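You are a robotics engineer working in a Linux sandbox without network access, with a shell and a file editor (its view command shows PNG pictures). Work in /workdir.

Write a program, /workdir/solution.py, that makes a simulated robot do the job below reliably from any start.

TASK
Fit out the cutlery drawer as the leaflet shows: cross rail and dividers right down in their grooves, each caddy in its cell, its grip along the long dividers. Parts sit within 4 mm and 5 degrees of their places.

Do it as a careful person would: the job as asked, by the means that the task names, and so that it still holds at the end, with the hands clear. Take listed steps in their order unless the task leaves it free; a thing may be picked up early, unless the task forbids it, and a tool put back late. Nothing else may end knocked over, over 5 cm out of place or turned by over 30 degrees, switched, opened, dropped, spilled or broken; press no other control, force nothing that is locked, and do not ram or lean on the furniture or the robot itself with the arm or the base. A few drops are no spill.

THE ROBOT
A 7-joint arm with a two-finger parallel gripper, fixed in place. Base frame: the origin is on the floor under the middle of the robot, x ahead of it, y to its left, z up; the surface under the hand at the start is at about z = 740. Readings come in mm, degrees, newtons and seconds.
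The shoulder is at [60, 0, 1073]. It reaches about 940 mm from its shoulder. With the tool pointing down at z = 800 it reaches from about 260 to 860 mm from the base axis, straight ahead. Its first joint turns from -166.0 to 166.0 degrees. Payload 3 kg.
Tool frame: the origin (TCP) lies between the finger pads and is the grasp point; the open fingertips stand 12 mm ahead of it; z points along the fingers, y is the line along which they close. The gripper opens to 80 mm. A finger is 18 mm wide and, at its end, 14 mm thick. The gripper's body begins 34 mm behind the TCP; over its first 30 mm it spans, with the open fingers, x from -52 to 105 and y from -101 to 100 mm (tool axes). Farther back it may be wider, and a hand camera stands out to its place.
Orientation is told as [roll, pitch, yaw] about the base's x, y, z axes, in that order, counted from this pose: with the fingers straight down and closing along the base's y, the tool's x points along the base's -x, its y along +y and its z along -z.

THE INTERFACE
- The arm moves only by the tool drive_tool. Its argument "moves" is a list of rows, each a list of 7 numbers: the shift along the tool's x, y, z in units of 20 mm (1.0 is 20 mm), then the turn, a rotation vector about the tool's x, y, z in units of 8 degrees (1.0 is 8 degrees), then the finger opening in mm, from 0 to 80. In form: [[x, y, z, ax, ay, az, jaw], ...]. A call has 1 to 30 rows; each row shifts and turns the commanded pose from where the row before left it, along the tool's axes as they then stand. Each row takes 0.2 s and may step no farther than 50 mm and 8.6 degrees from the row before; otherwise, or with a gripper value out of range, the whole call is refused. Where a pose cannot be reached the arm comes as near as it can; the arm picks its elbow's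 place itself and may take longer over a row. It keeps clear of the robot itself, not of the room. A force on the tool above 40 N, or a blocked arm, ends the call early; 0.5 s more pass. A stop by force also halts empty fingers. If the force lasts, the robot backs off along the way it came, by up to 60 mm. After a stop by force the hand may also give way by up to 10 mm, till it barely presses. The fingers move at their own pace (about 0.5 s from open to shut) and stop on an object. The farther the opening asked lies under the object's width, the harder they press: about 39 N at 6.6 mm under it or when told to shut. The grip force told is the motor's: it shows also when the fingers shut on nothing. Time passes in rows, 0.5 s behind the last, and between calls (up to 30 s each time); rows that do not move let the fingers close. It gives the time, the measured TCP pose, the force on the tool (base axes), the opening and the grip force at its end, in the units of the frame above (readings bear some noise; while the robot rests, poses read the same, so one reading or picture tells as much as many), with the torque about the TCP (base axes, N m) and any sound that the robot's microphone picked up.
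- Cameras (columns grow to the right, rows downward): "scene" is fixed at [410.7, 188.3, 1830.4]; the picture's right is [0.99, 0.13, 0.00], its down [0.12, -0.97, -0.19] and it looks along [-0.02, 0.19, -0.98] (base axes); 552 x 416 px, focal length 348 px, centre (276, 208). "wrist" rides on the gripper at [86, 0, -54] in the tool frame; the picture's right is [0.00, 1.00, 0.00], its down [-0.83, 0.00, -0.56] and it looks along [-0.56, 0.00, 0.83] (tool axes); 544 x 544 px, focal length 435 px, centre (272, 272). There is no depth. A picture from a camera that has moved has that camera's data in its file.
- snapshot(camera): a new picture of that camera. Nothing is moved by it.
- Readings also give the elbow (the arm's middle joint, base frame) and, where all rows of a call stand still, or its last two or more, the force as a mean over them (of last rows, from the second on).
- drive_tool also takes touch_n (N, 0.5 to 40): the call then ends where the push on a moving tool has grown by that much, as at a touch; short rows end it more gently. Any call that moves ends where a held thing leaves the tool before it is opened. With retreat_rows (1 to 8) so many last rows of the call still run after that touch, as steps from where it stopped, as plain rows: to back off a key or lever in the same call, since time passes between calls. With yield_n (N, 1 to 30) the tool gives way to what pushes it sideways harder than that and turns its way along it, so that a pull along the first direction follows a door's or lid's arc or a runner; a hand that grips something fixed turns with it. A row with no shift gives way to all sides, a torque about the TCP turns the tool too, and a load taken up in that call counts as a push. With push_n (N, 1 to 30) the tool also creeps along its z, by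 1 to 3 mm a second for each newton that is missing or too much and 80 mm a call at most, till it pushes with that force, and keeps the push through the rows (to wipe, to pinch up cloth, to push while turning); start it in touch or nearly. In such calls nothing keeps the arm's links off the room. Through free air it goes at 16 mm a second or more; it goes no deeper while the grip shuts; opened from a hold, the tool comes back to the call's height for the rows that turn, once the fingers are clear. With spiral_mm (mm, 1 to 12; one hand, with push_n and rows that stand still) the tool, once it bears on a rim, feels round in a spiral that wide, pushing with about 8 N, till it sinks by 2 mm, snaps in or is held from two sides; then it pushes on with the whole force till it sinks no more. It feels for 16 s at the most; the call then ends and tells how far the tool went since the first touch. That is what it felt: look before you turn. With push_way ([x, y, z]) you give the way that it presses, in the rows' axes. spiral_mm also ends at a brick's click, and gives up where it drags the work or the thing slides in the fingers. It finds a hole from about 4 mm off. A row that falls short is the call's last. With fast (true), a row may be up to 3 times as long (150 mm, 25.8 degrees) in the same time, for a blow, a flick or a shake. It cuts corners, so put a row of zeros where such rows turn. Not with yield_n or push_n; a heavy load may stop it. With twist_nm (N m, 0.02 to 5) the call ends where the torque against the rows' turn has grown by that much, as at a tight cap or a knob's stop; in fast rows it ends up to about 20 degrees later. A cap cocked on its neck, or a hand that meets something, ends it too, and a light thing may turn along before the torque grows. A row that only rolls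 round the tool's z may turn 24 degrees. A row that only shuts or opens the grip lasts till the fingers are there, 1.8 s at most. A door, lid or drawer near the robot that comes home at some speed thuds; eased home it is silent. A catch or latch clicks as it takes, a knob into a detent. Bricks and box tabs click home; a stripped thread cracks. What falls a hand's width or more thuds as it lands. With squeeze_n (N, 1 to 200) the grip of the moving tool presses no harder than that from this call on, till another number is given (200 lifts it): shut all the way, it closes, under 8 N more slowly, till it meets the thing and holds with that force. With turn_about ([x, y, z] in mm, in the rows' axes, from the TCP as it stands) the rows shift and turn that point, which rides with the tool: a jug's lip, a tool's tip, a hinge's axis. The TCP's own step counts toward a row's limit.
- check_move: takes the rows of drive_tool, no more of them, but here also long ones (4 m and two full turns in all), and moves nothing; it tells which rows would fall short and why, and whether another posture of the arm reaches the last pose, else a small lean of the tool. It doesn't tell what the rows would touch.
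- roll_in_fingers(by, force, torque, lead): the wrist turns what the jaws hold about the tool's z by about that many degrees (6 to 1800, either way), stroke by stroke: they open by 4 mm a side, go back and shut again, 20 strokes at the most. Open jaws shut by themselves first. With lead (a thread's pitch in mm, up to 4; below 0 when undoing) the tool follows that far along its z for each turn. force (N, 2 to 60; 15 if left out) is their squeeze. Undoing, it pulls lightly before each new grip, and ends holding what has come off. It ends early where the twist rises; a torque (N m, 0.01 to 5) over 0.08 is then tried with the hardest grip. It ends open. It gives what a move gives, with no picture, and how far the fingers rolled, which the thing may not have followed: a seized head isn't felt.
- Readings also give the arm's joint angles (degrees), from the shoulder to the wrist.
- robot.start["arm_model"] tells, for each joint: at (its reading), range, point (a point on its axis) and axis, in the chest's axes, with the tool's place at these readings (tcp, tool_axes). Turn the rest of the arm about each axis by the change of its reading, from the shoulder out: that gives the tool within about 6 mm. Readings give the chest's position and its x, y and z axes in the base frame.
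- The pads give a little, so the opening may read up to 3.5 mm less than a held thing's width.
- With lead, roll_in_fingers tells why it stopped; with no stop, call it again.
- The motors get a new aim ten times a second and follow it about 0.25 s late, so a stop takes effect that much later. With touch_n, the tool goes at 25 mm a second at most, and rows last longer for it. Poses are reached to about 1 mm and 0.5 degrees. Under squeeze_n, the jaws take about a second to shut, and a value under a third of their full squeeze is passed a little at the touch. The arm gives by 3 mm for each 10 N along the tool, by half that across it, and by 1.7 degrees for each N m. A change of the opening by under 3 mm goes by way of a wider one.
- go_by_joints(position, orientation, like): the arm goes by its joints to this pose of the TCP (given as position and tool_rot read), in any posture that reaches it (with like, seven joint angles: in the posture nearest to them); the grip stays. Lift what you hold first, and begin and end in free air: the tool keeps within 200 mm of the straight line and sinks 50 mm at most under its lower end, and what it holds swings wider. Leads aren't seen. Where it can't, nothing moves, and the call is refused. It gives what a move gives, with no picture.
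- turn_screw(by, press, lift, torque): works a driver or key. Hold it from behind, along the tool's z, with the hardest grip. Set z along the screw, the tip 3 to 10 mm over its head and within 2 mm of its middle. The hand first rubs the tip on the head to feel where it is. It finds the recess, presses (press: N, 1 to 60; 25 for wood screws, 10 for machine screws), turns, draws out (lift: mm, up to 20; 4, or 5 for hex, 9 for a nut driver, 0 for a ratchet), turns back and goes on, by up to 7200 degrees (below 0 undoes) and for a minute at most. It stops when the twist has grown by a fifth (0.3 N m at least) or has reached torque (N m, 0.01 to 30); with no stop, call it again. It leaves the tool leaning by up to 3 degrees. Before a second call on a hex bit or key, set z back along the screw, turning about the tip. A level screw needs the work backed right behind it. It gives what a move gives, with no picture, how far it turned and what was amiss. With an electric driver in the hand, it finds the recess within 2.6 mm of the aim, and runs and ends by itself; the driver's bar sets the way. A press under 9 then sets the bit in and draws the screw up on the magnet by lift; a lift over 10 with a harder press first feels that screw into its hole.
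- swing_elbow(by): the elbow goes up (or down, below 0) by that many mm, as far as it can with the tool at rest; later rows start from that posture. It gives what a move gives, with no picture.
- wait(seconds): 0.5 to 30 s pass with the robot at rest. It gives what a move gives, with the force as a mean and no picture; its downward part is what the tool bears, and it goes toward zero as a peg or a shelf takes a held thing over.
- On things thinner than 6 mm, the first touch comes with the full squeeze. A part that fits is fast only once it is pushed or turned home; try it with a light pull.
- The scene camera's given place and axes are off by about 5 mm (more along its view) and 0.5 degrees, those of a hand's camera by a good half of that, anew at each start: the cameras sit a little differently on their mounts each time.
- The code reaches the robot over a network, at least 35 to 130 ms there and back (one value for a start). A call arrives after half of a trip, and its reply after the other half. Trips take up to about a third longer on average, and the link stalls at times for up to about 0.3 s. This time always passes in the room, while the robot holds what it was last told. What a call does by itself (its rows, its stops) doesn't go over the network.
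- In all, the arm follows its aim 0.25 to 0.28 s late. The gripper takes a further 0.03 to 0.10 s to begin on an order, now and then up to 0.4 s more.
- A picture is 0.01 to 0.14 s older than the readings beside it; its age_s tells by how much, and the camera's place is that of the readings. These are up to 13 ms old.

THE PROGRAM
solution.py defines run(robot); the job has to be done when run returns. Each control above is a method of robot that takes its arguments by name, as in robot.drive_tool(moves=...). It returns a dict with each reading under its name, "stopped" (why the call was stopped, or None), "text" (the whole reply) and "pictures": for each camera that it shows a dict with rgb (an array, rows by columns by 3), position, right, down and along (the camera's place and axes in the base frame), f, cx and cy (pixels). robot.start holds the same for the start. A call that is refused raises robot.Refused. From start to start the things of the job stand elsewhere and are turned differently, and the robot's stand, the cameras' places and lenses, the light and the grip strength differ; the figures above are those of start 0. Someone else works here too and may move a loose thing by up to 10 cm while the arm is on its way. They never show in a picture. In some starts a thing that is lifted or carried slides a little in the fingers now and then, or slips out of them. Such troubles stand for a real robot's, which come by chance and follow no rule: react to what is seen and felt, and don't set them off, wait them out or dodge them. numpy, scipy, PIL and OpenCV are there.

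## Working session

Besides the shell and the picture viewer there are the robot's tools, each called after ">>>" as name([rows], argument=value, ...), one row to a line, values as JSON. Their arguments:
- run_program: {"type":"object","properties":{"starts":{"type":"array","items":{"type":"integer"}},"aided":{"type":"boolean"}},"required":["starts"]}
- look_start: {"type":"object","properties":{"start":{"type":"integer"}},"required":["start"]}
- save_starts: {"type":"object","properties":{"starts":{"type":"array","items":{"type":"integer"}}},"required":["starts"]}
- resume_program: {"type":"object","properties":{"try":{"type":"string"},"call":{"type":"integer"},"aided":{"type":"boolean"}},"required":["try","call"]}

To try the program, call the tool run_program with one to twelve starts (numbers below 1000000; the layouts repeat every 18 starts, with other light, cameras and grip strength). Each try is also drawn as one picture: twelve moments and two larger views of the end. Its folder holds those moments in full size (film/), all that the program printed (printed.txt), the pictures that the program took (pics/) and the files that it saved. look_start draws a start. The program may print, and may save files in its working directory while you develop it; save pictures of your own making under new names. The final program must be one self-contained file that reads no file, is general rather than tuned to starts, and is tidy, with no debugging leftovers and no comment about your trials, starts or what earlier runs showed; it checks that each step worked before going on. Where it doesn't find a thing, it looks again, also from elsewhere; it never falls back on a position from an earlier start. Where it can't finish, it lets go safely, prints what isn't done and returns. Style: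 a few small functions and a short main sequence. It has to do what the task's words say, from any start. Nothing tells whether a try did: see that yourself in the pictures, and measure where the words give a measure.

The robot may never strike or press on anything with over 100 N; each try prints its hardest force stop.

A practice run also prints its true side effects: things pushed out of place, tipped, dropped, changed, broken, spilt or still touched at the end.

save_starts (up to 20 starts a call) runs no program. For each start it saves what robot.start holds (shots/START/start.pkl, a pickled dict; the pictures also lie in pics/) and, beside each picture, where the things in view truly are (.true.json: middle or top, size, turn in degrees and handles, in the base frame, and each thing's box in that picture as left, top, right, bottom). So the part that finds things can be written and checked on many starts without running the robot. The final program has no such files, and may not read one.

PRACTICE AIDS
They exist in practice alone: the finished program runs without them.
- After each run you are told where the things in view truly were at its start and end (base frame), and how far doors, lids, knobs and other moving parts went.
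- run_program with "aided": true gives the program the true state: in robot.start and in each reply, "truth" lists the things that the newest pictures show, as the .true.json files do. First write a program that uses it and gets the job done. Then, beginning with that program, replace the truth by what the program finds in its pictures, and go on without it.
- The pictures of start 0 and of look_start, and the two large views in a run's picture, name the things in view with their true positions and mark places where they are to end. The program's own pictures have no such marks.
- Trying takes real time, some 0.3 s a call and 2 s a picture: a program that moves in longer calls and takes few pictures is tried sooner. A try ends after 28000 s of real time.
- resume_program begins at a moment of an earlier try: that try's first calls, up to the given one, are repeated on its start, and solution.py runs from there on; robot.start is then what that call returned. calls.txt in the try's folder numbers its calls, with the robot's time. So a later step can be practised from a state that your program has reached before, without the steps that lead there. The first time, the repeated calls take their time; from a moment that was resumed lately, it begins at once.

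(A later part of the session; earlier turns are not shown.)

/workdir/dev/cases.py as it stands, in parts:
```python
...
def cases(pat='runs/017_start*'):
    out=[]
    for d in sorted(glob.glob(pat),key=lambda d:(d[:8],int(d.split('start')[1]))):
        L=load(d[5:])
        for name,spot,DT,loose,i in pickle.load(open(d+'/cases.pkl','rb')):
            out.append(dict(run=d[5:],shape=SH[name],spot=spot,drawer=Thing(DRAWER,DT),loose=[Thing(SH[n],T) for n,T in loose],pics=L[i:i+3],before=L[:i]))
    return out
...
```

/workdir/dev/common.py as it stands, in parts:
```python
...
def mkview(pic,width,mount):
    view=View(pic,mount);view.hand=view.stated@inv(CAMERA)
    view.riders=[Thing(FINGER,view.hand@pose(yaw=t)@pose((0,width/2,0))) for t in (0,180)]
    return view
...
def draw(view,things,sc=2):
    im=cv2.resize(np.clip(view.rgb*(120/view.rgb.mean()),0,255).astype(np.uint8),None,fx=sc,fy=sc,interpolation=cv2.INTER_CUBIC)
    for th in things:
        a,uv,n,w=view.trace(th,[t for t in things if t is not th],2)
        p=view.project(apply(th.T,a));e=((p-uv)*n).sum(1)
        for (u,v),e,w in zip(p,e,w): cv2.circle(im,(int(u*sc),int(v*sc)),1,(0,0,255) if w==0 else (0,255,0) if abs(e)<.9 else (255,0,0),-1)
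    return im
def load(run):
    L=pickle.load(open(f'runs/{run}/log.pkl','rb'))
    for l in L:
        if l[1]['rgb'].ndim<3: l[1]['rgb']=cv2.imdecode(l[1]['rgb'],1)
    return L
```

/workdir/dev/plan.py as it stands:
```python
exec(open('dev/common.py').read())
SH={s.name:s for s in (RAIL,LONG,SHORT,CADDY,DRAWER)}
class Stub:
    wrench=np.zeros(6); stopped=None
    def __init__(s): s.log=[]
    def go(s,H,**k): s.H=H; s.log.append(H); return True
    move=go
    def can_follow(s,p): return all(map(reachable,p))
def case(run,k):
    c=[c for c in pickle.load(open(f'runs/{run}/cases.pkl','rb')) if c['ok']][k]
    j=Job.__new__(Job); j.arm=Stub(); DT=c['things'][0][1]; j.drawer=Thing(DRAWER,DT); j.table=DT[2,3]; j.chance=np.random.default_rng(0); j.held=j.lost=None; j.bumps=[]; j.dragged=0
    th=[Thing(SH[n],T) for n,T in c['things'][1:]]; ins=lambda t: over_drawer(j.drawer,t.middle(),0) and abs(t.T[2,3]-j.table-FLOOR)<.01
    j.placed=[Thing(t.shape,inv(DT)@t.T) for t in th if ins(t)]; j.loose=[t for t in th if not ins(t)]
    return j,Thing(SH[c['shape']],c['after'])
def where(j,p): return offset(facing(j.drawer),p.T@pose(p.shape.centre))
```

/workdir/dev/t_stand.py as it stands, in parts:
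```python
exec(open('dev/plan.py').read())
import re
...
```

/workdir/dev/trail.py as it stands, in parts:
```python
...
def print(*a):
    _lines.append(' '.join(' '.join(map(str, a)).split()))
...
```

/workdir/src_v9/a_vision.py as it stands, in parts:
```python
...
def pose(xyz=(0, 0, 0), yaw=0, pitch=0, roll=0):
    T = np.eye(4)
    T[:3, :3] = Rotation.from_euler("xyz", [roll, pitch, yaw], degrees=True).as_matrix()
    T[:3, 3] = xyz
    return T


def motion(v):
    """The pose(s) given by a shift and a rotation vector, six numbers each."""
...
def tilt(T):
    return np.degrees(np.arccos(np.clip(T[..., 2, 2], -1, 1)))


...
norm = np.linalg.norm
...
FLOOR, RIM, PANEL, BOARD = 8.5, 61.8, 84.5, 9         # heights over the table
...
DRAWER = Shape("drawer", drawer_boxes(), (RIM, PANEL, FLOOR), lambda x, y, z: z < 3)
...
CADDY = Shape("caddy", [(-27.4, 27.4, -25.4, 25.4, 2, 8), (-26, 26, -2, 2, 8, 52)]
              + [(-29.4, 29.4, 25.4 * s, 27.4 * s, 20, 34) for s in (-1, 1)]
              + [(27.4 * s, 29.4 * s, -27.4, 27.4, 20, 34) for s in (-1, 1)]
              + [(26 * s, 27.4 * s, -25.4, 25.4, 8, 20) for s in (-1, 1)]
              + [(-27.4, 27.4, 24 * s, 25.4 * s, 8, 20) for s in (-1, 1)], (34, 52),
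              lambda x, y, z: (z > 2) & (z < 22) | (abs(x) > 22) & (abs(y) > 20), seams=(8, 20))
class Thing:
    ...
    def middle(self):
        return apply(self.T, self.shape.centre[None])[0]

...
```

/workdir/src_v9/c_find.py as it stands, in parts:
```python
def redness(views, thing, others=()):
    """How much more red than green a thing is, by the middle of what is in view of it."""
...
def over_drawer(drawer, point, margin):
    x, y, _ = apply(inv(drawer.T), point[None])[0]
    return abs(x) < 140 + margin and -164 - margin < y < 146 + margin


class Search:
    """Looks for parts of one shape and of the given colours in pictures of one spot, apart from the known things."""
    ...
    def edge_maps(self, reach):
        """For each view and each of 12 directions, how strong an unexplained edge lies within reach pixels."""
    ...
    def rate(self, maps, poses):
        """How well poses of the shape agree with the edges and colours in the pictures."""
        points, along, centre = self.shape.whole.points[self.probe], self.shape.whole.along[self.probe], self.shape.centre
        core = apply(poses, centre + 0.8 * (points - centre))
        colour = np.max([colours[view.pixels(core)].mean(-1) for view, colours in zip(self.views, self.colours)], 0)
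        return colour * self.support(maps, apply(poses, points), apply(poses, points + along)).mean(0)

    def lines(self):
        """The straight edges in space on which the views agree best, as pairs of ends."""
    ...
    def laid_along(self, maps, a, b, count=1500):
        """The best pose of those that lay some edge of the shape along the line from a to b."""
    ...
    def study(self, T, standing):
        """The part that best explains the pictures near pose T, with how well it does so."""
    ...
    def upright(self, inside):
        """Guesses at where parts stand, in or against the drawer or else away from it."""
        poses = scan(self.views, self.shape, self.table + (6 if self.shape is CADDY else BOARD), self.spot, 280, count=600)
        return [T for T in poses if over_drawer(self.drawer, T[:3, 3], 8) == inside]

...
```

>>> run_program(starts=[87,88,89,90,91,92,93,94], aided=true)

```text
start 87: the program ran to its end; ended at 1705 s after 957 calls; force stops 1, the hardest at 40 N; side effects: none; picture: runs/047_start87/film.png
truly, at the start (base frame, mm): cutlery drawer box middle [369.0, 399.0, 782.0], turned -44.0 degrees; notched cross rail middle [174.0, 526.0, 774.0], turned 48.0 degrees; long divider middle [63.0, 626.0, 774.0], turned 48.0 degrees; long divider middle [100.0, 593.0, 774.0], turned 48.0 degrees; long divider middle [137.0, 559.0, 774.0], turned 48.0 degrees; short divider middle [470.0, 78.0, 774.0], turned 53.0 degrees; short divider middle [534.0, 29.0, 774.0], turned 53.0 degrees; green caddy middle [545.0, 164.0, 775.0], turned -113.0 degrees; white caddy middle [601.0, 98.0, 775.0], turned 35.0 degrees; white caddy middle [614.0, 312.0, 772.0], turned -96.0 degrees; green caddy middle [716.0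, 138.0, 775.0], turned -57.0 degrees; cutlery drawer parts board middle [119.0, 576.0, 752.0], turned -42.0 degrees
truly, at the end (base frame, mm): cutlery drawer box middle [368.0, 400.0, 782.0], turned -44.0 degrees; notched cross rail middle [433.0, 467.0, 773.0], turned 136.0 degrees; long divider middle [433.0, 372.0, 773.0], turned 46.0 degrees; long divider middle [338.0, 465.0, 773.0], turned 46.0 degrees; long divider middle [386.0, 419.0, 773.0], turned 46.0 degrees; short divider middle [334.0, 413.0, 773.0], turned 136.0 degrees; short divider middle [382.0, 367.0, 773.0], turned 135.0 degrees; green caddy middle [387.0, 561.0, 774.0], turned -45.0 degrees; white caddy middle [482.0, 471.0, 774.0], turned 136.0 degrees; white caddy middle [435.0, 515.0, 774.0], turned 136.0 degrees; green caddy middle [529.0, 424.0, 774.0], turned -44.0 degrees; cutlery drawer leaflet middle [613.0, 584.0, 873.0], turned -43.0 degrees; cutlery drawer parts board middle [126.0, 569.0, 752.0], turned -42.0 degrees; cutlery drawer parts board middle [566.0, 137.0, 752.0], turned -37.0 degrees
truly, parts that move: brown spares box left lid wing turns from 90 (shut) to 0 (open) degrees: 0 at the start, 0 to 0 on the way, 0 at the end; brown spares box tuck flap turns from 90 (shut) to 0 (open) degrees: -0 at the start, -0 to -0 on the way, -0 at the end; brown spares box left back ear turns from 90 (shut) to 0 (open) degrees: 0 at the start, 0 to 0 on the way, 0 at the end; brown spares box lid turns from 90 (shut) to 0 (open) degrees: -0 at the start, -0 to -0 on the way, -0 at the end
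drops [0, 1, 6, 8]
10 seated; ['slip']

start 88: the program ran to its end; ended at 3433 s after 1725 calls; force stops 9, the hardest at 48 N; side effects: none; picture: runs/047_start88/film.png
truly, at the start (base frame, mm): cutlery drawer box middle [418.0, 519.0, 782.0], turned -40.0 degrees; notched cross rail middle [271.0, 709.0, 774.0], turned 43.0 degrees; long divider middle [170.0, 820.0, 774.0], turned 43.0 degrees; long divider middle [203.0, 783.0, 774.0], turned 43.0 degrees; long divider middle [237.0, 746.0, 774.0], turned 43.0 degrees; short divider middle [532.0, 234.0, 774.0], turned 46.0 degrees; short divider middle [589.0, 178.0, 774.0], turned 46.0 degrees; green caddy middle [598.0, 316.0, 775.0], turned -44.0 degrees; white caddy middle [666.0, 178.0, 775.0], turned -75.0 degrees; white caddy middle [659.0, 404.0, 775.0], turned 14.0 degrees; green caddy middle [711.0, 271.0, 775.0], turned -60.0 degrees; cutlery drawer parts board middle [220.0, 765.0, 752.0], turned -47.0 degrees
truly, at the end (base frame, mm): cutlery drawer box middle [415.0, 522.0, 782.0], turned -40.0 degrees; notched cross rail middle [476.0, 593.0, 773.0], turned 140.0 degrees; long divider middle [482.0, 499.0, 773.0], turned 50.0 degrees; long divider middle [381.0, 584.0, 773.0], turned 50.0 degrees; long divider middle [432.0, 541.0, 773.0], turned 50.0 degrees; short divider middle [380.0, 532.0, 773.0], turned 140.0 degrees; short divider middle [506.0, 481.0, 752.0], turned 51.0 degrees; white caddy middle [680.0, 165.0, 775.0], turned -69.0 degrees; green caddy middle [728.0, 282.0, 775.0], turned -59.0 degrees; cutlery drawer parts board middle [639.0, 276.0, 752.0], turned -43.0 degrees; cutlery drawer leaflet middle [716.0, 762.0, 873.0], turned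 -50.0 degrees; cutlery drawer parts board middle [222.0, 762.0, 752.0], turned -47.0 degrees
truly, parts that move: brown spares box left lid wing turns from 90 (shut) to 0 (open) degrees: 0 at the start, 0 to 0 on the way, 0 at the end; brown spares box tuck flap turns from 90 (shut) to 0 (open) degrees: -0 at the start, -0 to -0 on the way, -0 at the end
drops [2, 4, 5]
GAVE UP a short divider won't stand
5 seated; ['slip', "arm can't reach its aim", 'arm was stopped: stopped in row 2: the', 'fingers missed the short divider', 'fingers missed the short divider']

start 89: the program ran to its end; ended at 944 s after 584 calls; force stops 0; side effects: none; picture: runs/047_start89/film.png
truly, at the start (base frame, mm): cutlery drawer box middle [400.0, 567.0, 782.0], turned -47.0 degrees; notched cross rail middle [244.0, 725.0, 774.0], turned 44.0 degrees; long divider middle [139.0, 832.0, 774.0], turned 44.0 degrees; long divider middle [174.0, 796.0, 774.0], turned 44.0 degrees; long divider middle [209.0, 761.0, 774.0], turned 44.0 degrees; short divider middle [503.0, 248.0, 774.0], turned 42.0 degrees; short divider middle [556.0, 189.0, 774.0], turned 42.0 degrees; green caddy middle [588.0, 299.0, 775.0], turned -70.0 degrees; white caddy middle [689.0, 213.0, 775.0], turned 17.0 degrees; white caddy middle [636.0, 438.0, 775.0], turned -86.0 degrees; green caddy middle [741.0, 310.0, 775.0], turned -175.0 degrees; cutlery drawer parts board middle [608.0, 289.0, 752.0], turned -48.0 degrees
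truly, at the end (base frame, mm): cutlery drawer box middle [400.0, 568.0, 782.0], turned -47.0 degrees; notched cross rail middle [467.0, 632.0, 773.0], turned 133.0 degrees; long divider middle [463.0, 536.0, 773.0], turned 43.0 degrees; long divider middle [372.0, 634.0, 773.0], turned 43.0 degrees; long divider middle [418.0, 585.0, 773.0], turned 43.0 degrees; short divider middle [366.0, 583.0, 773.0], turned 134.0 degrees; short divider middle [411.0, 533.0, 773.0], turned 133.0 degrees; green caddy middle [426.0, 728.0, 774.0], turned 133.0 degrees; white caddy middle [516.0, 633.0, 774.0], turned -47.0 degrees; white caddy middle [470.0, 680.0, 774.0], turned 133.0 degrees; green caddy middle [560.0, 583.0, 774.0], turned 133.0 degrees; cutlery drawer parts board middle [190.0, 780.0, 752.0], turned -46.0 degrees; cutlery drawer leaflet middle [605.0, 826.0, 873.0], turned -44.0 degrees; cutlery drawer parts board middle [608.0, 289.0, 752.0], turned -48.0 degrees
truly, parts that move: brown spares box left lid wing turns from 90 (shut) to 0 (open) degrees: 0 at the start, 0 to 0 on the way, 0 at the end; brown spares box tuck flap turns from 90 (shut) to 0 (open) degrees: -0 at the start, -0 to -0 on the way, -0 at the end; brown spares box left back ear turns from 90 (shut) to 0 (open) degrees: 0 at the start, 0 to 0 on the way, 0 at the end
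drops [1]
10 seated; []

start 90: the program ran to its end; ended at 1617 s after 944 calls; force stops 1, the hardest at 40 N; side effects: none; picture: runs/047_start90/film.png
truly, at the start (base frame, mm): cutlery drawer box middle [462.0, 476.0, 782.0], turned -45.0 degrees; notched cross rail middle [290.0, 646.0, 774.0], turned 53.0 degrees; long divider middle [170.0, 736.0, 774.0], turned 53.0 degrees; long divider middle [210.0, 706.0, 774.0], turned 53.0 degrees; long divider middle [250.0, 676.0, 774.0], turned 53.0 degrees; short divider middle [555.0, 204.0, 774.0], turned 44.0 degrees; short divider middle [611.0, 146.0, 774.0], turned 44.0 degrees; green caddy middle [669.0, 338.0, 775.0], turned 175.0 degrees; white caddy middle [726.0, 196.0, 775.0], turned 82.0 degrees; white caddy middle [760.0, 450.0, 766.0], turned -161.0 degrees; green caddy middle [829.0, 388.0, 766.0], turned -144.0 degrees; cutlery drawer parts board middle [659.0, 248.0, 752.0], turned -46.0 degrees
truly, at the end (base frame, mm): cutlery drawer box middle [462.0, 476.0, 782.0], turned -45.0 degrees; notched cross rail middle [528.0, 541.0, 773.0], turned 135.0 degrees; long divider middle [526.0, 447.0, 773.0], turned 45.0 degrees; long divider middle [434.0, 541.0, 773.0], turned 45.0 degrees; long divider middle [480.0, 494.0, 773.0], turned 45.0 degrees; short divider middle [429.0, 489.0, 773.0], turned 135.0 degrees; short divider middle [475.0, 442.0, 773.0], turned 134.0 degrees; green caddy middle [484.0, 636.0, 774.0], turned 135.0 degrees; white caddy middle [531.0, 590.0, 774.0], turned 135.0 degrees; white caddy middle [360.0, 516.0, 810.0], turned -1.0 degrees; green caddy middle [622.0, 496.0, 774.0], turned 135.0 degrees; cutlery drawer parts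 board middle [659.0, 248.0, 752.0], turned -46.0 degrees
truly, parts that move: brown spares box tuck flap turns from 90 (shut) to 0 (open) degrees: -0 at the start, -0 to -0 on the way, -0 at the end; brown spares box left lid wing turns from 90 (shut) to 0 (open) degrees: 0 at the start, 0 to 0 on the way, 0 at the end; brown spares box lid turns from 90 (shut) to 0 (open) degrees: -0 at the start, -0 to -0 on the way, -0 at the end
drops [5, 7]
GAVE UP no caddy is found
9 seated; ['slip']

start 91: the program ran to its end; ended at 1244 s after 770 calls; force stops 1, the hardest at 40 N; side effects: none; picture: runs/047_start91/film.png
truly, at the start (base frame, mm): cutlery drawer box middle [398.0, 582.0, 782.0], turned -44.0 degrees; notched cross rail middle [189.0, 701.0, 774.0], turned 47.0 degrees; long divider middle [80.0, 804.0, 774.0], turned 47.0 degrees; long divider middle [116.0, 770.0, 774.0], turned 47.0 degrees; long divider middle [153.0, 736.0, 774.0], turned 47.0 degrees; short divider middle [509.0, 261.0, 774.0], turned 37.0 degrees; short divider middle [557.0, 198.0, 774.0], turned 37.0 degrees; green caddy middle [587.0, 333.0, 775.0], turned -53.0 degrees; white caddy middle [711.0, 187.0, 772.0], turned 20.0 degrees; white caddy middle [662.0, 390.0, 775.0], turned -53.0 degrees; green caddy middle [786.0, 304.0, 775.0], turned -177.0 degrees
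truly, at the end (base frame, mm): cutlery drawer box middle [398.0, 583.0, 782.0], turned -44.0 degrees; notched cross rail middle [463.0, 650.0, 773.0], turned 136.0 degrees; long divider middle [463.0, 555.0, 773.0], turned 46.0 degrees; long divider middle [369.0, 647.0, 773.0], turned 46.0 degrees; long divider middle [416.0, 602.0, 773.0], turned 46.0 degrees; short divider middle [365.0, 596.0, 773.0], turned 136.0 degrees; short divider middle [412.0, 549.0, 773.0], turned 135.0 degrees; green caddy middle [416.0, 743.0, 774.0], turned -44.0 degrees; white caddy middle [465.0, 699.0, 774.0], turned -44.0 degrees; white caddy middle [513.0, 652.0, 774.0], turned -44.0 degrees; green caddy middle [559.0, 606.0, 774.0], turned 136.0 degrees; cutlery drawer leaflet middle [635.0, 807.0, 873.0], turned -41.0 degrees; cutlery drawer parts board middle [135.0, 753.0, 752.0], turned -43.0 degrees; cutlery drawer parts board middle [617.0, 292.0, 752.0], turned -53.0 degrees
truly, parts that move: brown spares box left lid wing turns from 90 (shut) to 0 (open) degrees: 0 at the start, 0 to 0 on the way, 0 at the end; brown spares box tuck flap turns from 90 (shut) to 0 (open) degrees: -0 at the start, -0 to -0 on the way, -0 at the end; brown spares box left back ear turns from 90 (shut) to 0 (open) degrees: 0 at the start, 0 to 0 on the way, 0 at the end
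drops [1, 5, 6, 7]
10 seated; ["short divider can't be set down", "caddy can't be put in as it is held"]

start 92: the program ran to its end; ended at 2890 s after 1570 calls; force stops 2, the hardest at 40 N; side effects: none; picture: runs/047_start92/film.png
truly, at the start (base frame, mm): cutlery drawer box middle [472.0, 502.0, 782.0], turned 131.0 degrees; notched cross rail middle [276.0, 651.0, 774.0], turned 51.0 degrees; long divider middle [160.0, 746.0, 774.0], turned 51.0 degrees; long divider middle [199.0, 714.0, 774.0], turned 51.0 degrees; long divider middle [237.0, 683.0, 774.0], turned 51.0 degrees; short divider middle [559.0, 212.0, 774.0], turned 45.0 degrees; short divider middle [615.0, 156.0, 774.0], turned 45.0 degrees; green caddy middle [626.0, 293.0, 775.0], turned -45.0 degrees; white caddy middle [697.0, 223.0, 775.0], turned -45.0 degrees; white caddy middle [701.0, 392.0, 775.0], turned -140.0 degrees; green caddy middle [775.0, 249.0, 775.0], turned -135.0 degrees; cutlery drawer parts board middle [218.0, 698.0, 752.0], turned -39.0 degrees
truly, at the end (base frame, mm): cutlery drawer box middle [473.0, 500.0, 782.0], turned 131.0 degrees; notched cross rail middle [403.0, 439.0, 773.0], turned 131.0 degrees; long divider middle [410.0, 533.0, 773.0], turned -139.0 degrees; long divider middle [497.0, 434.0, 773.0], turned -139.0 degrees; long divider middle [454.0, 484.0, 773.0], turned -139.0 degrees; short divider middle [462.0, 535.0, 773.0], turned 133.0 degrees; short divider middle [506.0, 486.0, 773.0], turned 131.0 degrees; green caddy middle [441.0, 341.0, 774.0], turned 131.0 degrees; white caddy middle [354.0, 441.0, 774.0], turned 131.0 degrees; white caddy middle [397.0, 391.0, 774.0], turned 131.0 degrees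; green caddy middle [310.0, 491.0, 774.0], turned 131.0 degrees; cutlery drawer parts board middle [217.0, 698.0, 752.0], turned -39.0 degrees; cutlery drawer parts board middle [661.0, 258.0, 752.0], turned -45.0 degrees
truly, parts that move: brown spares box left lid wing turns from 90 (shut) to 0 (open) degrees: 0 at the start, 0 to 0 on the way, 0 at the end; brown spares box tuck flap turns from 90 (shut) to 0 (open) degrees: -0 at the start, -0 to -0 on the way, -0 at the end
drops [2, 4, 8]
10 seated; ['slip', "arm can't reach its aim", 'slip', 'short divider is out of reach', 'short divider is out of reach']

start 93: the program ran to its end; ended at 1062 s after 664 calls; force stops 0; side effects: none; picture: runs/047_start93/film.png
truly, at the start (base frame, mm): cutlery drawer box middle [389.0, 428.0, 782.0], turned -43.0 degrees; notched cross rail middle [195.0, 564.0, 774.0], turned 45.0 degrees; long divider middle [89.0, 671.0, 774.0], turned 45.0 degrees; long divider middle [124.0, 636.0, 774.0], turned 45.0 degrees; long divider middle [160.0, 600.0, 774.0], turned 45.0 degrees; short divider middle [488.0, 141.0, 774.0], turned 45.0 degrees; short divider middle [544.0, 85.0, 774.0], turned 45.0 degrees; green caddy middle [528.0, 212.0, 775.0], turned 123.0 degrees; white caddy middle [651.0, 102.0, 775.0], turned 126.0 degrees; white caddy middle [614.0, 355.0, 775.0], turned 14.0 degrees; green caddy middle [769.0, 245.0, 772.0], turned -152.0 degrees; cutlery drawer parts board middle [590.0, 187.0, 752.0], turned -45.0 degrees
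truly, at the end (base frame, mm): cutlery drawer box middle [389.0, 428.0, 782.0], turned -43.0 degrees; notched cross rail middle [453.0, 497.0, 773.0], turned 137.0 degrees; long divider middle [455.0, 402.0, 773.0], turned 47.0 degrees; long divider middle [358.0, 492.0, 773.0], turned 47.0 degrees; long divider middle [407.0, 447.0, 773.0], turned 47.0 degrees; short divider middle [356.0, 439.0, 773.0], turned 137.0 degrees; short divider middle [404.0, 395.0, 773.0], turned -43.0 degrees; green caddy middle [549.0, 455.0, 774.0], turned 137.0 degrees; white caddy middle [501.0, 499.0, 774.0], turned 138.0 degrees; white caddy middle [453.0, 545.0, 774.0], turned -43.0 degrees; green caddy middle [405.0, 589.0, 774.0], turned 137.0 degrees; cutlery drawer parts board middle [142.0, 618.0, 752.0], turned -45.0 degrees; cutlery drawer leaflet middle [631.0, 681.0, 873.0], turned -42.0 degrees; cutlery drawer parts board middle [590.0, 188.0, 752.0], turned -45.0 degrees
truly, parts that move: brown spares box left lid wing turns from 90 (shut) to 0 (open) degrees: 0 at the start, 0 to 0 on the way, 0 at the end; brown spares box tuck flap turns from 90 (shut) to 0 (open) degrees: -0 at the start, -0 to -0 on the way, -0 at the end; brown spares box lid turns from 90 (shut) to 0 (open) degrees: -0 at the start, -0 to -0 on the way, -0 at the end; brown spares box left back ear turns from 90 (shut) to 0 (open) degrees: 0 at the start, 0 to 0 on the way, 0 at the end
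drops [5, 9]
10 seated; []

start 94: the program ran to its end; ended at 1150 s after 698 calls; force stops 0; side effects: none; picture: runs/047_start94/film.png
truly, at the start (base frame, mm): cutlery drawer box middle [299.0, 410.0, 782.0], turned -44.0 degrees; notched cross rail middle [109.0, 551.0, 774.0], turned 44.0 degrees; long divider middle [4.0, 658.0, 774.0], turned 44.0 degrees; long divider middle [39.0, 622.0, 774.0], turned 44.0 degrees; long divider middle [74.0, 586.0, 774.0], turned 44.0 degrees; short divider middle [425.0, 121.0, 774.0], turned 46.0 degrees; short divider middle [483.0, 66.0, 774.0], turned 46.0 degrees; green caddy middle [511.0, 206.0, 775.0], turned 135.0 degrees; white caddy middle [654.0, 91.0, 772.0], turned 36.0 degrees; white caddy middle [497.0, 294.0, 775.0], turned -50.0 degrees; green caddy middle [653.0, 213.0, 775.0], turned 62.0 degrees; cutlery drawer parts board middle [57.0, 604.0, 752.0], turned -46.0 degrees; cutlery drawer leaflet middle [586.0, 657.0, 873.0], turned -53.0 degrees
truly, at the end (base frame, mm): cutlery drawer box middle [299.0, 411.0, 782.0], turned -44.0 degrees; notched cross rail middle [363.0, 478.0, 773.0], turned 136.0 degrees; long divider middle [268.0, 475.0, 773.0], turned 46.0 degrees; long divider middle [316.0, 429.0, 773.0], turned 46.0 degrees; long divider middle [363.0, 383.0, 773.0], turned 46.0 degrees; short divider middle [265.0, 423.0, 773.0], turned 136.0 degrees; short divider middle [311.0, 377.0, 773.0], turned 137.0 degrees; green caddy middle [317.0, 572.0, 774.0], turned 136.0 degrees; white caddy middle [411.0, 482.0, 774.0], turned 137.0 degrees; white caddy middle [363.0, 527.0, 774.0], turned -44.0 degrees; green caddy middle [459.0, 435.0, 774.0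], turned 137.0 degrees; cutlery drawer parts board middle [57.0, 604.0, 752.0], turned -46.0 degrees; cutlery drawer leaflet middle [586.0, 657.0, 873.0], turned -53.0 degrees; cutlery drawer parts board middle [527.0, 169.0, 752.0], turned -44.0 degrees
truly, parts that move: brown spares box tuck flap turns from 90 (shut) to 0 (open) degrees: -0 at the start, -0 to -0 on the way, -0 at the end
drops [2, 7]
10 seated; []
```

```bash
cd /workdir; cat src/*.py > solution.py; grep -h '^elbow' runs/047_start89/log.txt | head -4; grep -h -A1 '^unwound' runs/047*/log.txt | cut -c1-150; echo; grep -v -E '^(want|#|drawer|@|elbow|PART|inspect|stop stopped in row [0-9]+: the force on the tool changed)' runs/047_start88/log.txt | sed -E 's/array\(//g; s/the commanded.*width/w/' | cut -c1-125 | awk '/DROP 4/{n++} n>=1' | grep -v '^seek' | head -90
```

```text
elbow [184.0, 166.4, 1326.1] [184.0, 166.4, 1326.1] None
elbow [188.2, 168.1, 1321.2] [188.2, 168.1, 1321.2] None
elbow [193.0, 165.8, 1322.7] [193.0, 165.8, 1322.7] None
elbow [195.4, 160.4, 1324.0] [195.4, 160.4, 1324.0] None
unwound [ 231.6 489. 1133.5] 7.7
@ [ 232.9 491.9 1236.9] [0. 0. 0.] J [ 61 -7 8 102 1 84 69] E [ 68 43 1397] [ 0.5 0. -0.4]
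--
unwound [ 232.2 489.4 1133.5] 60.3
@ [ 231.8 490.4 1237.6] [0. 0. 0.] J [ 64 -7 5 102 0 84 70] E [ 69 41 1395] [-0.4 0.1 0.2]
--
unwound [ 315.5 462.2 1132.7] 22.1
@ [ 315.2 461.9 1237.4] [ 0. -0.2 0.3] J [ 54 -5 6 101 0 84 60] E [ 81 45 1396] [ 0.2 -0.3 0.2]

DROP 4 3 12
TROUBLE the drop ; width 0.0 fit 0.77
close 3 True 0.79 [525.7 289.8 754.2] 90 moved [-0. -0.3 -0.2 -1.3 0.2 -0.3]
turn 60.5 29 60 [ 0. 10.7 47. -46.7 -46.7 -80.9] [-100. -154. 84.5 0. 0. 180. ]
stop stopped in row 2: the force on the tool passed its limit at 40 N (the readings are from af [ 0. -0.5 0.7]
TROUBLE the arm was stopped: stopped in row 2: the force on the tool passed its limit at 40 N (the readings are from after th
close 3 True 0.84 [525.6 289.8 754.4] 89 moved [ 0.4 -0. -0.1 0. -0.1 -0.1]
turn 60.5 10 80 [ 0. 11.8 23.3 -76.6 76.6 64.3] [-100. -154. 134.5 173.9 46.6 0. ]
TROUBLE the fingers missed the short divider ; width 13.7 fit 0.84
close 3 True 0.81 [525.8 289.8 754.1] 89 moved [ 0.1 0. 0.2 -0.2 0. 0.2]
no turn
dragged to [ 252.4 -143.7 131.5 -0.1 -0.1 179.9]
close 3 True 0.82 [529.6 278.9 754.6] 89 moved [-0.1 -0.9 0.2 0.1 0.1 -0.4]
turn 60.5 9 99 [ -0. -11.8 9.7 61.9 -61.9 73.7] [-100. -154. 134.5 46.6 173.9 0. ]
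TROUBLE the fingers missed the short divider ; width 14.1 fit 0.82
close 3 True 0.87 [530.1 278.9 754.2] 89 moved [ 0.1 -0.2 50.1 -179.2 0.4 -0. ]
no turn
dragged to [ 249.5 -136.3 131.5 -0.1 0.1 -179.9]
close 3 True 0.77 [540. 274.1 754.5] 89 moved [ -0.1 -0.9 50.2 -178.2 0.6 -0.4]
turn 50 10 10 [-17.9 11.8 25. -89.8 -7.9 7.9] [ 25. -154. 88.5 69.3 -69.3 -69.3]
grip 49.1 [ 0.1 0.1 0.1 0. -0. 0. ] [ 15.6 25. -11.8 89.8 7.9 -7.9]
set down [ 25. -154. 88.5 69.3 -69.3 -69.3]
close 3 True 0.85 [335.6 419.4 830.5] 91 moved [ 0.8 1.2 -0.2 1. -0.9 -0.3]
turn 60.5 38 50 [ -0. -9.7 31.4 39. -39. 83.7] [-100. -154. 84.5 0. 0. 0. ]
grip 60.4 [ 0. 0.1 -0.1 0. -0. 0. ] [-17.9 0. -22.9 -39. 39. -83.7]
TROUBLE the arm can't reach its aim ; width 60.3 fit 0.85
unwound [ 232.2 489.4 1133.5] 60.3
set down [ 100. -154. 84.5 -0. -0. 30. ]
close 1 True 0.86 [412.1 356.2 850.8] 0 moved [-0.1 0.9 0. 0. -0. 0.1]
grip 7.5 [ 0. -0. -0. -0. -0. -0.] [ 0.6 0. -32.5 0. 0.2 0. ]
seated [-0.4 -0.5 -1.4 -0.4 -0.5 -1.4] [-0.7 0.4 3.6 -0.7 0.8 3.1]
close 1 True 0.89 [593.5 169.3 775.3] 0 moved [-0.6 0.2 -0.9 -0. -0.1 -0.6]
grip 7.2 [0. 0. 0.1 0. 0. 0. ] [ 1.2 0. -32.4 0. 0.4 0. ]
DROP 5 9 12
TROUBLE the drop ; width 0.0 fit 0.8
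close 3 True 0.73 [464.7 424.1 755.6] 82 moved [ 0.4 -2.2 50.6 -175.5 -1.1 0.4]
no turn
stop stopped in row 6: the force on the tool passed its limit at 40 N (the readings are from af [0.2 0.5 0.5]
dragged to [ 97.3 -49.8 132.6 0.2 -0.1 -89.9]
close 3 True 0.64 [470.6 432.2 760.6] 87 moved [-0.6 -4.5 0.2 -2.7 1.3 1.8]
no turn
stop stopped in row 2: the force on the tool passed its limit at 40 N (the readings are from af [ 0.7 0.3 -0.6]
dragged to [ 96.6 -57.8 131.1 -0.2 0. -89.7]
close 3 True 0.64 [471.7 433.7 761.4] 79 moved [ 0.4 -1.6 -0.4 -1.6 -0.4 0.3]
no turn
stop stopped in row 8: the force on the tool passed its limit at 40 N (the readings are from af [0.5 0. 1.3]
dragged to [ 99.1 -28.2 132.9 -0. -0.1 -90. ]
close 3 True 0.74 [481.9 447.9 757.1] 82 moved [-0.2 -3.7 -1.2 -0.4 -0.5 3.2]
no turn
TROUBLE the short divider is out of reach ; width 79.9 fit 0.74
close 3 True 0.63 [482. 448.5 759.9] 98 moved [-0.1 -9.2 -0. -9.4 0.1 7.4]
no turn
dragged to [ 94. -44. 132.6 0.2 0.2 -90.1]
close 3 True 0.87 [475.2 441.9 753. ] 89 moved [ 0.7 -3.2 1. -0.2 0.6 1.1]
no turn
stop stopped in row 4: the force on the tool passed its limit at 40 N (the readings are from af [ 0.1 -0.7 0.9]
dragged to [ 95.5 -23.6 132.1 -0. -0. 0.1]
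close 3 True 0.77 [478.8 445.9 755.7] 83 moved [ 0.1 1.7 -0.9 -2.4 -0. 0. ]
no turn
dragged to [ 95.5 10.6 132.3 0.2 -0.3 -0.1]
close 3 True 0.81 [491.8 462. 754.6] 89 moved [ 0.4 -0.5 49.6 -179. 8.2 0.3]
no turn
stop stopped in row 5: the force on the tool passed its limit at 40 N (the readings are from af [ 0.3 -0.4 1.9]
dragged to [ 85.2 -8.6 131.6 -0. -0. 0.1]
close 3 True 0.65 [496.3 466.3 761. ] 78 moved [ 0.6 6.3 4.2 11.8 0. -4.9]
no turn
stop stopped in row 4: the force on the tool passed its limit at 40 N (the readings are from af [-0.4 -0.3 1.1]
dragged to [ 96. -9.4 132.2 -0.1 0.4 90.4]
close 3 True 0.62 [502.4 469.5 762.4] 74 moved [ 0.3 3.1 49. 174.7 0.6 -3.2]
turn 60.5 18 89 [ 0. 12. 42. -69.3 69.3 69.3] [-100. -154. 84.5 0. 0. 90. ]
TROUBLE the fingers missed the short divider ; width 14.0 fit 0.62
close 3 True 0.54 [741.7 377.5 776.9] 89 moved [-0.9 4.1 2.4 -0.6 0.5 -9. ]
turn 8 51 40 [ 0. -0. 12. -169.1 0. 61.6] [-100. -154. 134.5 173.9 46.6 0. ]
TROUBLE the fingers missed the short divider ; width 14.0 fit 0.34
close 3 True 0.6 [572.6 208.5 787.5] 81 moved [ 8.6 -2.5 51.5 176.9 19.5 -11. ]
turn 8 51 30 [ 0. 0. 38. 0. -30. 0.] [-100. -154. 84.5 -0. -0. -150. ]
TROUBLE the fingers missed the short divider ; width 13.8 fit 0.46
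close 1 True 0.64 [577.3 118.6 761. ] 0 moved [ 0. -0.7 0. -2.6 4.2 -0.2]
TROUBLE the fingers missed the short divider ; width 14.1 fit 0.64
close 3 False 0.56 [570.4 215.8 767.3] 91 moved [-4.1 -2.3 1.5 -0. 5.6 9.1]
close 3 False 0.57 [553.8 182.8 778.7] 73 moved [-4.6 2. 3.5 2. 6.9 -1.8]
close 3 True 0.54 [627.2 118.3 750.7] 78 moved [ 0.4 -0.5 0.2 -5.9 -0.2 2.2]
turn 60.5 18 60 [ -0. 2. 42. -46.7 46.7 80.9] [-100. -154. 84.5 -0. -0. -150. ]
stop stopped in row 2: the force on the tool passed its limit at 48 N (the readings are from af [-0.3 -1.4 7.8]
TROUBLE the arm was stopped: stopped in row 2: the force on the tool passed its limit at 48 N (the readings are from after th
close 3 False 0.6 [559.9 175.2 789. ] 6 moved [ 3.5 -10.8 56.6 179.1 3.6 -5.7]
close 3 True 0.61 [574.4 208. 770.7] 166 moved [ -4. -9.8 26.5 -100.3 -25.7 -128.1]
turn 60.5 13 0 [ 0. 2. 25. 0. 0. 90.] [-100. -154. 84.5 -0. -0. -150. ]
TROUBLE the fingers missed the short divider ; width 14.0 fit 0.41
close 3 False 0.49 [577.4 208.7 746.1] 63 moved [ 17.6 6. 1.5 7.9 -19.2 9.7]
```

```bash
cd /workdir; grep -v -E '^(want|#|drawer|@|elbow|PART|inspect|stop stopped in row [0-9]+: the force on the tool changed)' runs/047_start90/log.txt | sed -E 's/array\(//g; s/the commanded.*width/w/' | cut -c1-170 | awk '/DROP 7/{n++} n>=1' | head -50; tail -32 runs/047_start90/calls.txt | grep snap | tr '\n' ' '
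```

```text
DROP 7 3 15
TROUBLE the drop ; width 0.0 fit 0.69
seek caddy ['white'] []
seek caddy [] [('ca', 'gr', 72, 61, [830.8, 388.7, 766.3]), 0), ('ca', 'wh', 84, 66, [726.2, 196.3, 776.8]), 1)]
close 3 True 0.76 [829.6 388.7 767. ] 0 moved [ 0.9 0.8 0.7 -0.4 -0.3 0.3]
turn 59 20 20 [ 0. 19.4 34.4 -15.7 15.7 89. ] [-100. -154. 84.5 -0. -0. -150. ]
grip 58.3 [-0.1 -0.1 0.1 0. 0. 0. ] [ -6.5 -0. -39. 15.7 -15.7 -89. ]
set down [-100. -154. 84.5 -0. -0. -150. ]
close 1 True 0.85 [300. 456.7 852.4] 0 moved [-0.1 0.5 0.6 -0.1 0.6 -0.2]
grip 3.9 [-0. 0.3 1.5 0. 0.1 0. ] [ 0.2 0. -36.7 0. 0. 0. ]
in hand [ 0.5 0.3 -1.4 0. 0.2 0. ]
seated [ 0.1 -0.3 -1.8 0.1 -0.3 -1.7] [-0.5 0.1 4.8 -0.5 -0.2 2.4]
seek caddy [] [('ca', 'wh', 83, 62, [726.1, 196.3, 776.6]), 0)]
close 1 True 0.83 [726.1 196.5 776.7] 0 moved [-0.3 -0.3 0.2 -0.2 0.7 0.1]
grip 3.4 [-0.1 0. 0.1 0. -0. 0. ] [ 1.1 0. -35.3 0.2 -0. -180. ]
in hand [ 0.8 -0.3 -0.4 -0. -0.3 0. ]
seated [-0.7 -0.3 -0.7 -0.7 -0.3 -0.7] [0.3 0.1 3.6 0.3 0.1 4.5]
seek caddy [] []
seek caddy [] []
seek caddy ['white'] []
seek caddy ['white'] []
seek caddy ['white'] []
seek caddy ['white'] []
seek caddy ['white'] []
seek caddy ['white'] []
seek caddy ['white'] []
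seek caddy [] []
seek caddy [] []
seek caddy ['white'] []
seek caddy ['white'] []
seek caddy ['white'] [('ca', 'wh', 51, 39, [637.8, 632.4, 793.8]), 114)]
close 3 False 0.6 [640.5 631.6 790.9] 123 moved [ 2.1 0.9 0.1 8.9 1.1 -5.2]
seek caddy ['white'] []
seek caddy ['white'] []
seek caddy ['white'] []
seek caddy ['white'] []
913 1560.4 s snapshot 915 1563.5 s snapshot 918 1567.4 s snapshot 920 1569.8 s snapshot 922 1571.7 s snapshot 924 1583.3 s snapshot 926 1586.3 s snapshot 929 1591.4 s snapshot 931 1594.2 s snapshot 933 1595.7 s snapshot 935 1604.5 s snapshot 937 1607.5 s snapshot 940 1612.0 s snapshot 942 1614.7 s snapshot 944 1616.5 s snapshot 
```

```bash
cd /workdir; grep -c swing runs/047_start89/calls.txt; grep swing runs/047_start89/calls.txt | head -2;  grep -h '^elbow' runs/047_start88/log.txt | awk 'NR%8==0'; grep -v '^@' runs/047_start90/log.txt | grep -A12 'DROP 7' | cut -c1-100; ls -la runs/047_start90/log.pkl; cat > /tmp/f.py <<'EOF'
exec(open('dev/common.py').read())
run='047_start90'; L=load(run); T=[l for l in open(f'runs/{run}/log.txt').read().split('\n') if not l.startswith('@')]
i=[k for k,l in enumerate(T) if l.startswith('DROP 7')][0]; i=[k for k,l in enumerate(T) if k>i and l.startswith('seek')][0]; n=int(T[i-1][1:]); print(n,[t for t in L[n][4] if 'white' in t['name']])
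Image.fromarray(np.hstack([e[1]['rgb'] for e in L[n-2:n+1]])).save('/tmp/m.png')
EOF
python3 /tmp/f.py
```

```text
12
64 109.8 s swing_elbow
84 138.2 s swing_elbow
elbow [198.5, 131.4, 1336.0] [170.8, 151.2, 1338.5] None
elbow [168.7, 153.5, 1340.4] [168.7, 153.5, 1340.4] None
elbow [191.1, 138.0, 1341.5] [191.1, 138.0, 1341.5] None
elbow [190.9, 136.5, 1341.7] [190.9, 136.5, 1341.7] None
elbow [200.7, 129.7, 1337.6] [176.9, 149.0, 1342.4] None
elbow [203.8, 127.3, 1334.4] [184.9, 140.1, 1338.8] None
DROP 7 3 15
TROUBLE the drop ; width 0.0 fit 0.69
#104
#105
drawer 0.78 [-0.1 0.1 0. 0. 0. -0. ]
elbow [71.1, 230.2, 1304.3] [149.5, 159.2, 1345.4] None
#106
#107
#108
seek caddy ['white'] []
#109
#110
#111
-rw-r--r-- 1 agent agent 79581383 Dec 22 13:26 runs/047_start90/log.pkl
108 [{'name': 'white caddy', 'centre': [726.0, 196.0, 775.0], 'size': [55.0, 59.0, 52.0], 'yaw': 82.0, 'tilt': 0, 'foot_top_z': [749.0, 801.0]}, {'name': 'white caddy', 'centre': [359.0, 516.0, 810.0], 'size': [55.0, 59.0, 52.0], 'yaw': -1.0, 'tilt': 110, 'foot_top_z': [764.0, 857.0]}]
```

View /tmp/m.png

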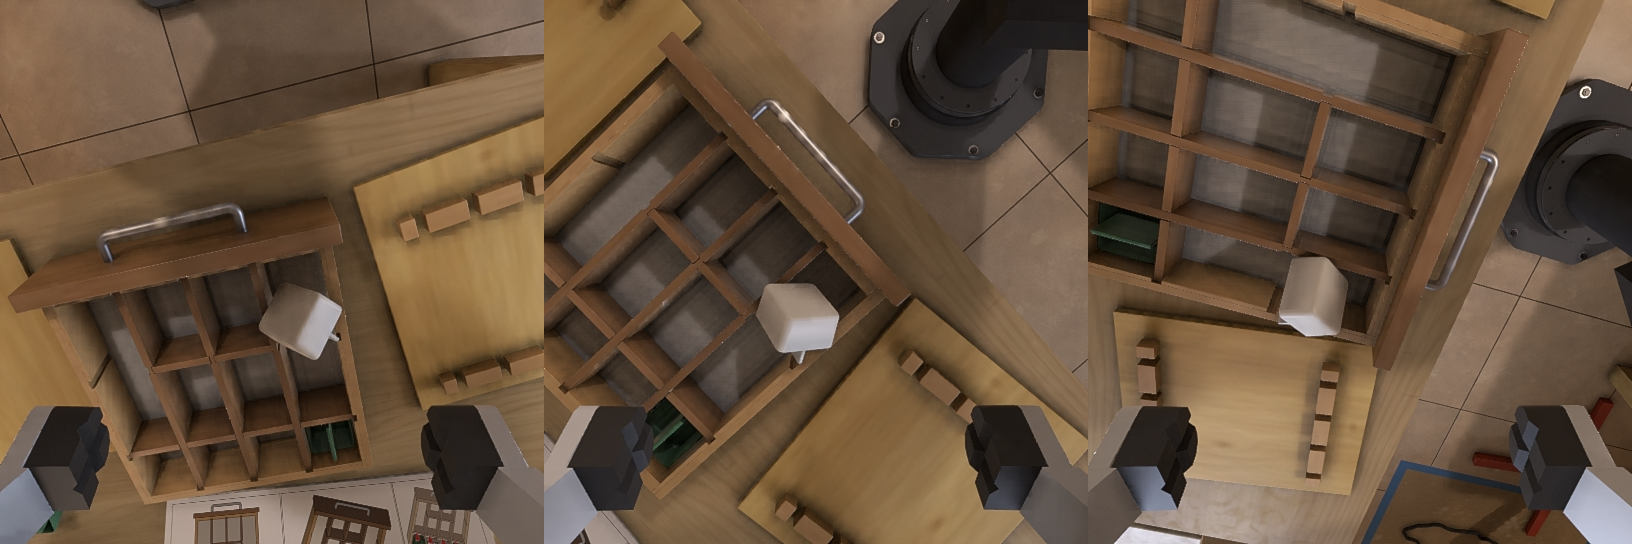

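```bash
cd /workdir; cat > /tmp/g.py <<'EOF'
exec(open('dev/plan.py').read())
run='047_start90'; L=load(run); n=108
CS=pickle.load(open(f'runs/{run}/cases.pkl','rb')); c=[c for c in CS if c['end']>n][0]; d=Thing(DRAWER,c['things'][0][1])
d.redness=redness([mkview(e[1],e[2],L[n][3]) for e in L[2:6]],d)
th=[t for t in (Thing(SH[a],b) for a,b in c['things'][1:]) if over_drawer(d,t.middle(),0) and abs(t.T[2,3]-d.T[2,3]-FLOOR)<.01]
views=[mkview(*e[1:4]) for e in L[n-2:n+1]]; spot=views[1].stated[:3,3]+420*views[1].stated[:3,2]
S=Search(views,CADDY,['white'],spot,[d]+th); C=np.array([359,516,810.])
ls=S.lines(); print([(k,round(norm(l.mean(0)-C))) for k,l in enumerate(ls) if norm(l.mean(0)-C)<60],len(ls))
R=Rotation.random(20000,random_state=1).as_rotvec(degrees=True); P=motion(np.c_[C+np.random.default_rng(0).normal(size=(20000,3))*2,R])@pose(-CADDY.centre)
m3,m1=S.edge_maps(3),S.edge_maps(1); r=S.rate(m3,P); best=None
for T in P[np.argsort(-r)[:14]]:
    p=S.study(T,False); ra=S.rate(m1,p.T[None])[0]; print(round(float(S.rate(m3,T[None])[0]),2),p.colour,int(100*p.quality),int(100*ra),p.middle(),int(tilt(p.T)))
    if not best or p.quality>best.quality: best=p
al=np.array([S.laid_along(m3,*e) for e in ls]); ra=S.rate(m3,al); print([(int(100*ra[k]),round(norm(Thing(CADDY,al[k]).middle()-C))) for k in np.argsort(-ra)[:20]])
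up=np.array(S.upright(True)); print(np.sort(-100*S.rate(m3,up))[:12])
Image.fromarray(np.hstack([draw(v,[best],2)[440:800,x:x+360] for v,x in zip(views,(420,330,270))]+[np.dstack([(S.colours[1][220:400,165:345]*255).astype(np.uint8).repeat(2,0).repeat(2,1)]*3)])).save('/tmp/m.png')
EOF
OMP_NUM_THREADS=1 python3 /tmp/g.py
```

```text
[(40, 38), (51, 46), (71, 36), (80, 37)] 90
0.41 white 78 29 [360.5 516.3 810.9] 110
0.41 white 78 29 [360.5 516.3 810.9] 110
0.38 white 77 28 [360.5 516.3 810.8] 110
0.38 white 78 28 [360.5 516.3 810.9] 110
0.38 white 78 28 [360.5 516.3 810.8] 110
0.38 white 64 29 [360.  516.7 811.4] 109
0.37 white 36 18 [352.9 515.1 807.3] 78
0.37 white 35 24 [357.  512.2 819. ] 48
0.37 white 44 26 [358.4 504.  814.3] 77
0.37 white 34 25 [356.2 512.8 817.8] 54
0.36 white 78 28 [360.5 516.3 810.9] 110
0.36 white 35 19 [358.4 514.1 812.9] 47
0.36 white 78 29 [360.5 516.3 810.9] 110
0.36 white 43 27 [358.9 506.1 812.7] 76
[(48, 200), (45, 207), (45, 211), (44, 211), (43, 12), (42, 172), (42, 205), (42, 171), (41, 151), (40, 18), (39, 166), (39, 214), (38, 192), (38, 212), (38, 164), (37, 191), (37, 168), (37, 212), (37, 213), (37, 200)]
[-36.2 -31.9 -30.5 -29.8 -29.6 -28.4 -28.4 -28.3 -27.8 -27.5 -27.  -26.9]
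```

View /tmp/m.png

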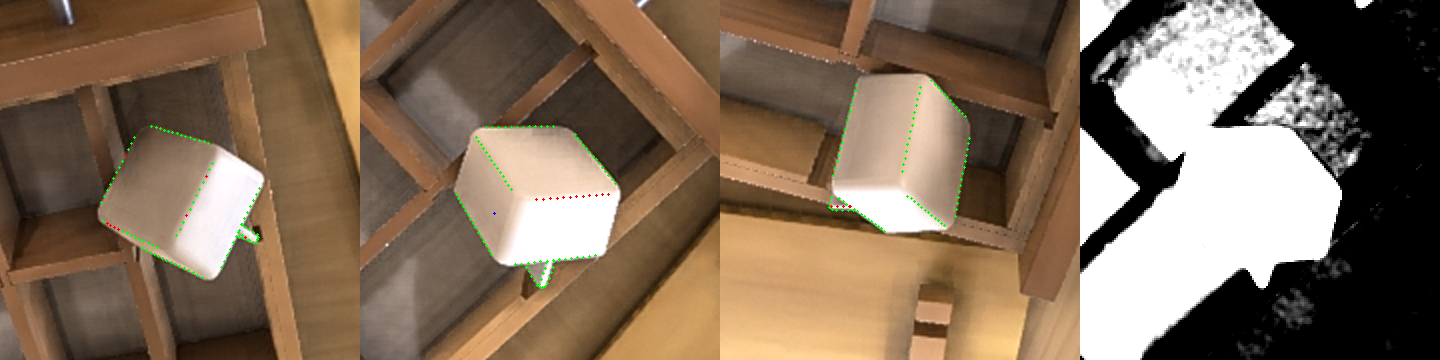

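```bash
cd /workdir; cat dev/t_awry.py; cat dev/t_far.py; ls -la dev/awry | head -5; ls dev/awry | wc -l; ls -la dev/more_cases.pkl; ls -la runs/047*/log.pkl
```

```text
exec(open('dev/common.py').read())
import multiprocessing as mp, builtins
SH={s.name:s for s in (RAIL,LONG,SHORT,CADDY)}
def print(*a): pass
def one(f):
    c=pickle.load(open(f,'rb')); t0=time.time()
    j=Job.__new__(Job); j.drawer=Thing(DRAWER,c['DT']); j.drawer.redness=c['red']; j.table=c['DT'][2,3]
    j.placed=[Thing(SH[n],T) for n,T in c['placed']]; j.lost=None; j.loose=[]
    vs=[mkview(*p) for p in c['pics']]
    j.view_drawer=lambda:None; j.look_round=lambda *a:vs
    j.survey(SH[c['shape']],c['spot'],c['colours'])
    found=[p for p in j.loose if p.shape.name==c['shape'] and p.colour in c['colours']]
    truth=[t for t in c['truth'] if c['shape']!='caddy' or t['name'].split()[0] in c['colours']]
    def err(p,t):
        P=apply(p.T,p.shape.whole.points); return min(norm(p.middle()-t['centre']),norm((P.min(0)+P.max(0))/2-t['centre']))
    miss=[(np.round(apply(inv(facing(j.drawer)),np.array([t['centre']]))[0]).astype(int).tolist(),t['tilt']) for t in truth if norm((t['centre']-c['spot'])[:2])<200 and not any(err(p,t)<8 for p in found)]
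    false=[(np.round(apply(inv(facing(j.drawer)),p.middle()[None])[0]).astype(int).tolist(),int(tilt(p.T)),round(float(p.merit),2)) for p in found if not any(err(p,t)<8 for t in c['truth'])]
    return f[-7:-4],c['name'],c['shape'][:2],miss,false,time.time()-t0
if __name__=='__main__':
  fs=[f'dev/awry/{int(a):03}.pkl' for a in sys.argv[1:]] or sorted(glob.glob('dev/awry/*'))
  with mp.Pool(2) as P: R=P.map(one,fs,1)
  for r in R:
    if r[3] or r[4] or len(sys.argv)>1: builtins.print(*r[:3],'MISS',r[3],'FALSE',r[4])
  builtins.print(len(R),'missed',sum(len(r[3]) for r in R),'false',sum(len(r[4]) for r in R),'time',np.mean([r[5] for r in R]))
exec(open('dev/common.py').read())
import multiprocessing as mp
class Stub:
    wrench=np.zeros(6); stopped=None
    def go(s,H,**k): s.H=H
    move=go
    def can_follow(s,p): return all(map(reachable,p))
def job_for(DT,loose,placed=()):
    j=Job.__new__(Job); j.arm=Stub(); j.drawer=Thing(DRAWER,DT); j.table=DT[2,3]; j.placed=list(placed); j.loose=loose; j.chance=np.random.default_rng(0); j.held=j.lost=None; j.bumps=[]; j.dragged=0
    return j
c=[c for c in pickle.load(open('runs/039_start50/cases.pkl','rb')) if c['n']==3][1]
DT=c['things'][0][1]; placed=[Thing(sh,T) for sh,slots in PLAN for _,T in slots][:8]
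def one(a):
    r,yaw=a; j=job_for(DT,[],placed); t0=time.time()
    part=Thing(CADDY,pose((60,0,740),22.4)@pose((r,0,0),yaw))
    g=j.free_grips(part); t=j.next_turn(part); d=''
    if not t:
        try: j.drag(part); d='drag'
        except Trouble: d='NONE'
    return r,yaw,len(g),t and (t[2],int(tilt(t[0]))),d,int(time.time()-t0)
if __name__=='__main__':
    print(heading(c['after'])-22.4, offset(facing(Thing(DRAWER,DT)),c['after']))
    with mp.Pool(2) as P:
        for r in P.imap(one,[(r,y) for r in (890,930,970) for y in range(0,91,15)]): print(r,flush=True)
total 309940
drwxr-xr-x 2 agent agent    4096 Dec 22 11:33 .
drwxr-xr-x 3 agent agent    4096 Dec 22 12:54 ..
-rw-r--r-- 1 agent agent 2665971 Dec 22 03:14 000.pkl
-rw-r--r-- 1 agent agent 2667017 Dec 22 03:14 001.pkl
119
-rw-r--r-- 1 agent agent 1339 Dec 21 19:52 dev/more_cases.pkl
-rw-r--r-- 1 agent agent  61014978 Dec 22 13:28 runs/047_start87/log.pkl
-rw-r--r-- 1 agent agent 189836947 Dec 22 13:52 runs/047_start88/log.pkl
-rw-r--r-- 1 agent agent  31865784 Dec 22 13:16 runs/047_start89/log.pkl
-rw-r--r-- 1 agent agent  79581383 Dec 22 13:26 runs/047_start90/log.pkl
-rw-r--r-- 1 agent agent  49749279 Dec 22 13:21 runs/047_start91/log.pkl
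-rw-r--r-- 1 agent agent 150442111 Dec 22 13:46 runs/047_start92/log.pkl
-rw-r--r-- 1 agent agent  36385615 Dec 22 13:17 runs/047_start93/log.pkl
-rw-r--r-- 1 agent agent  40148854 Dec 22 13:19 runs/047_start94/log.pkl
```

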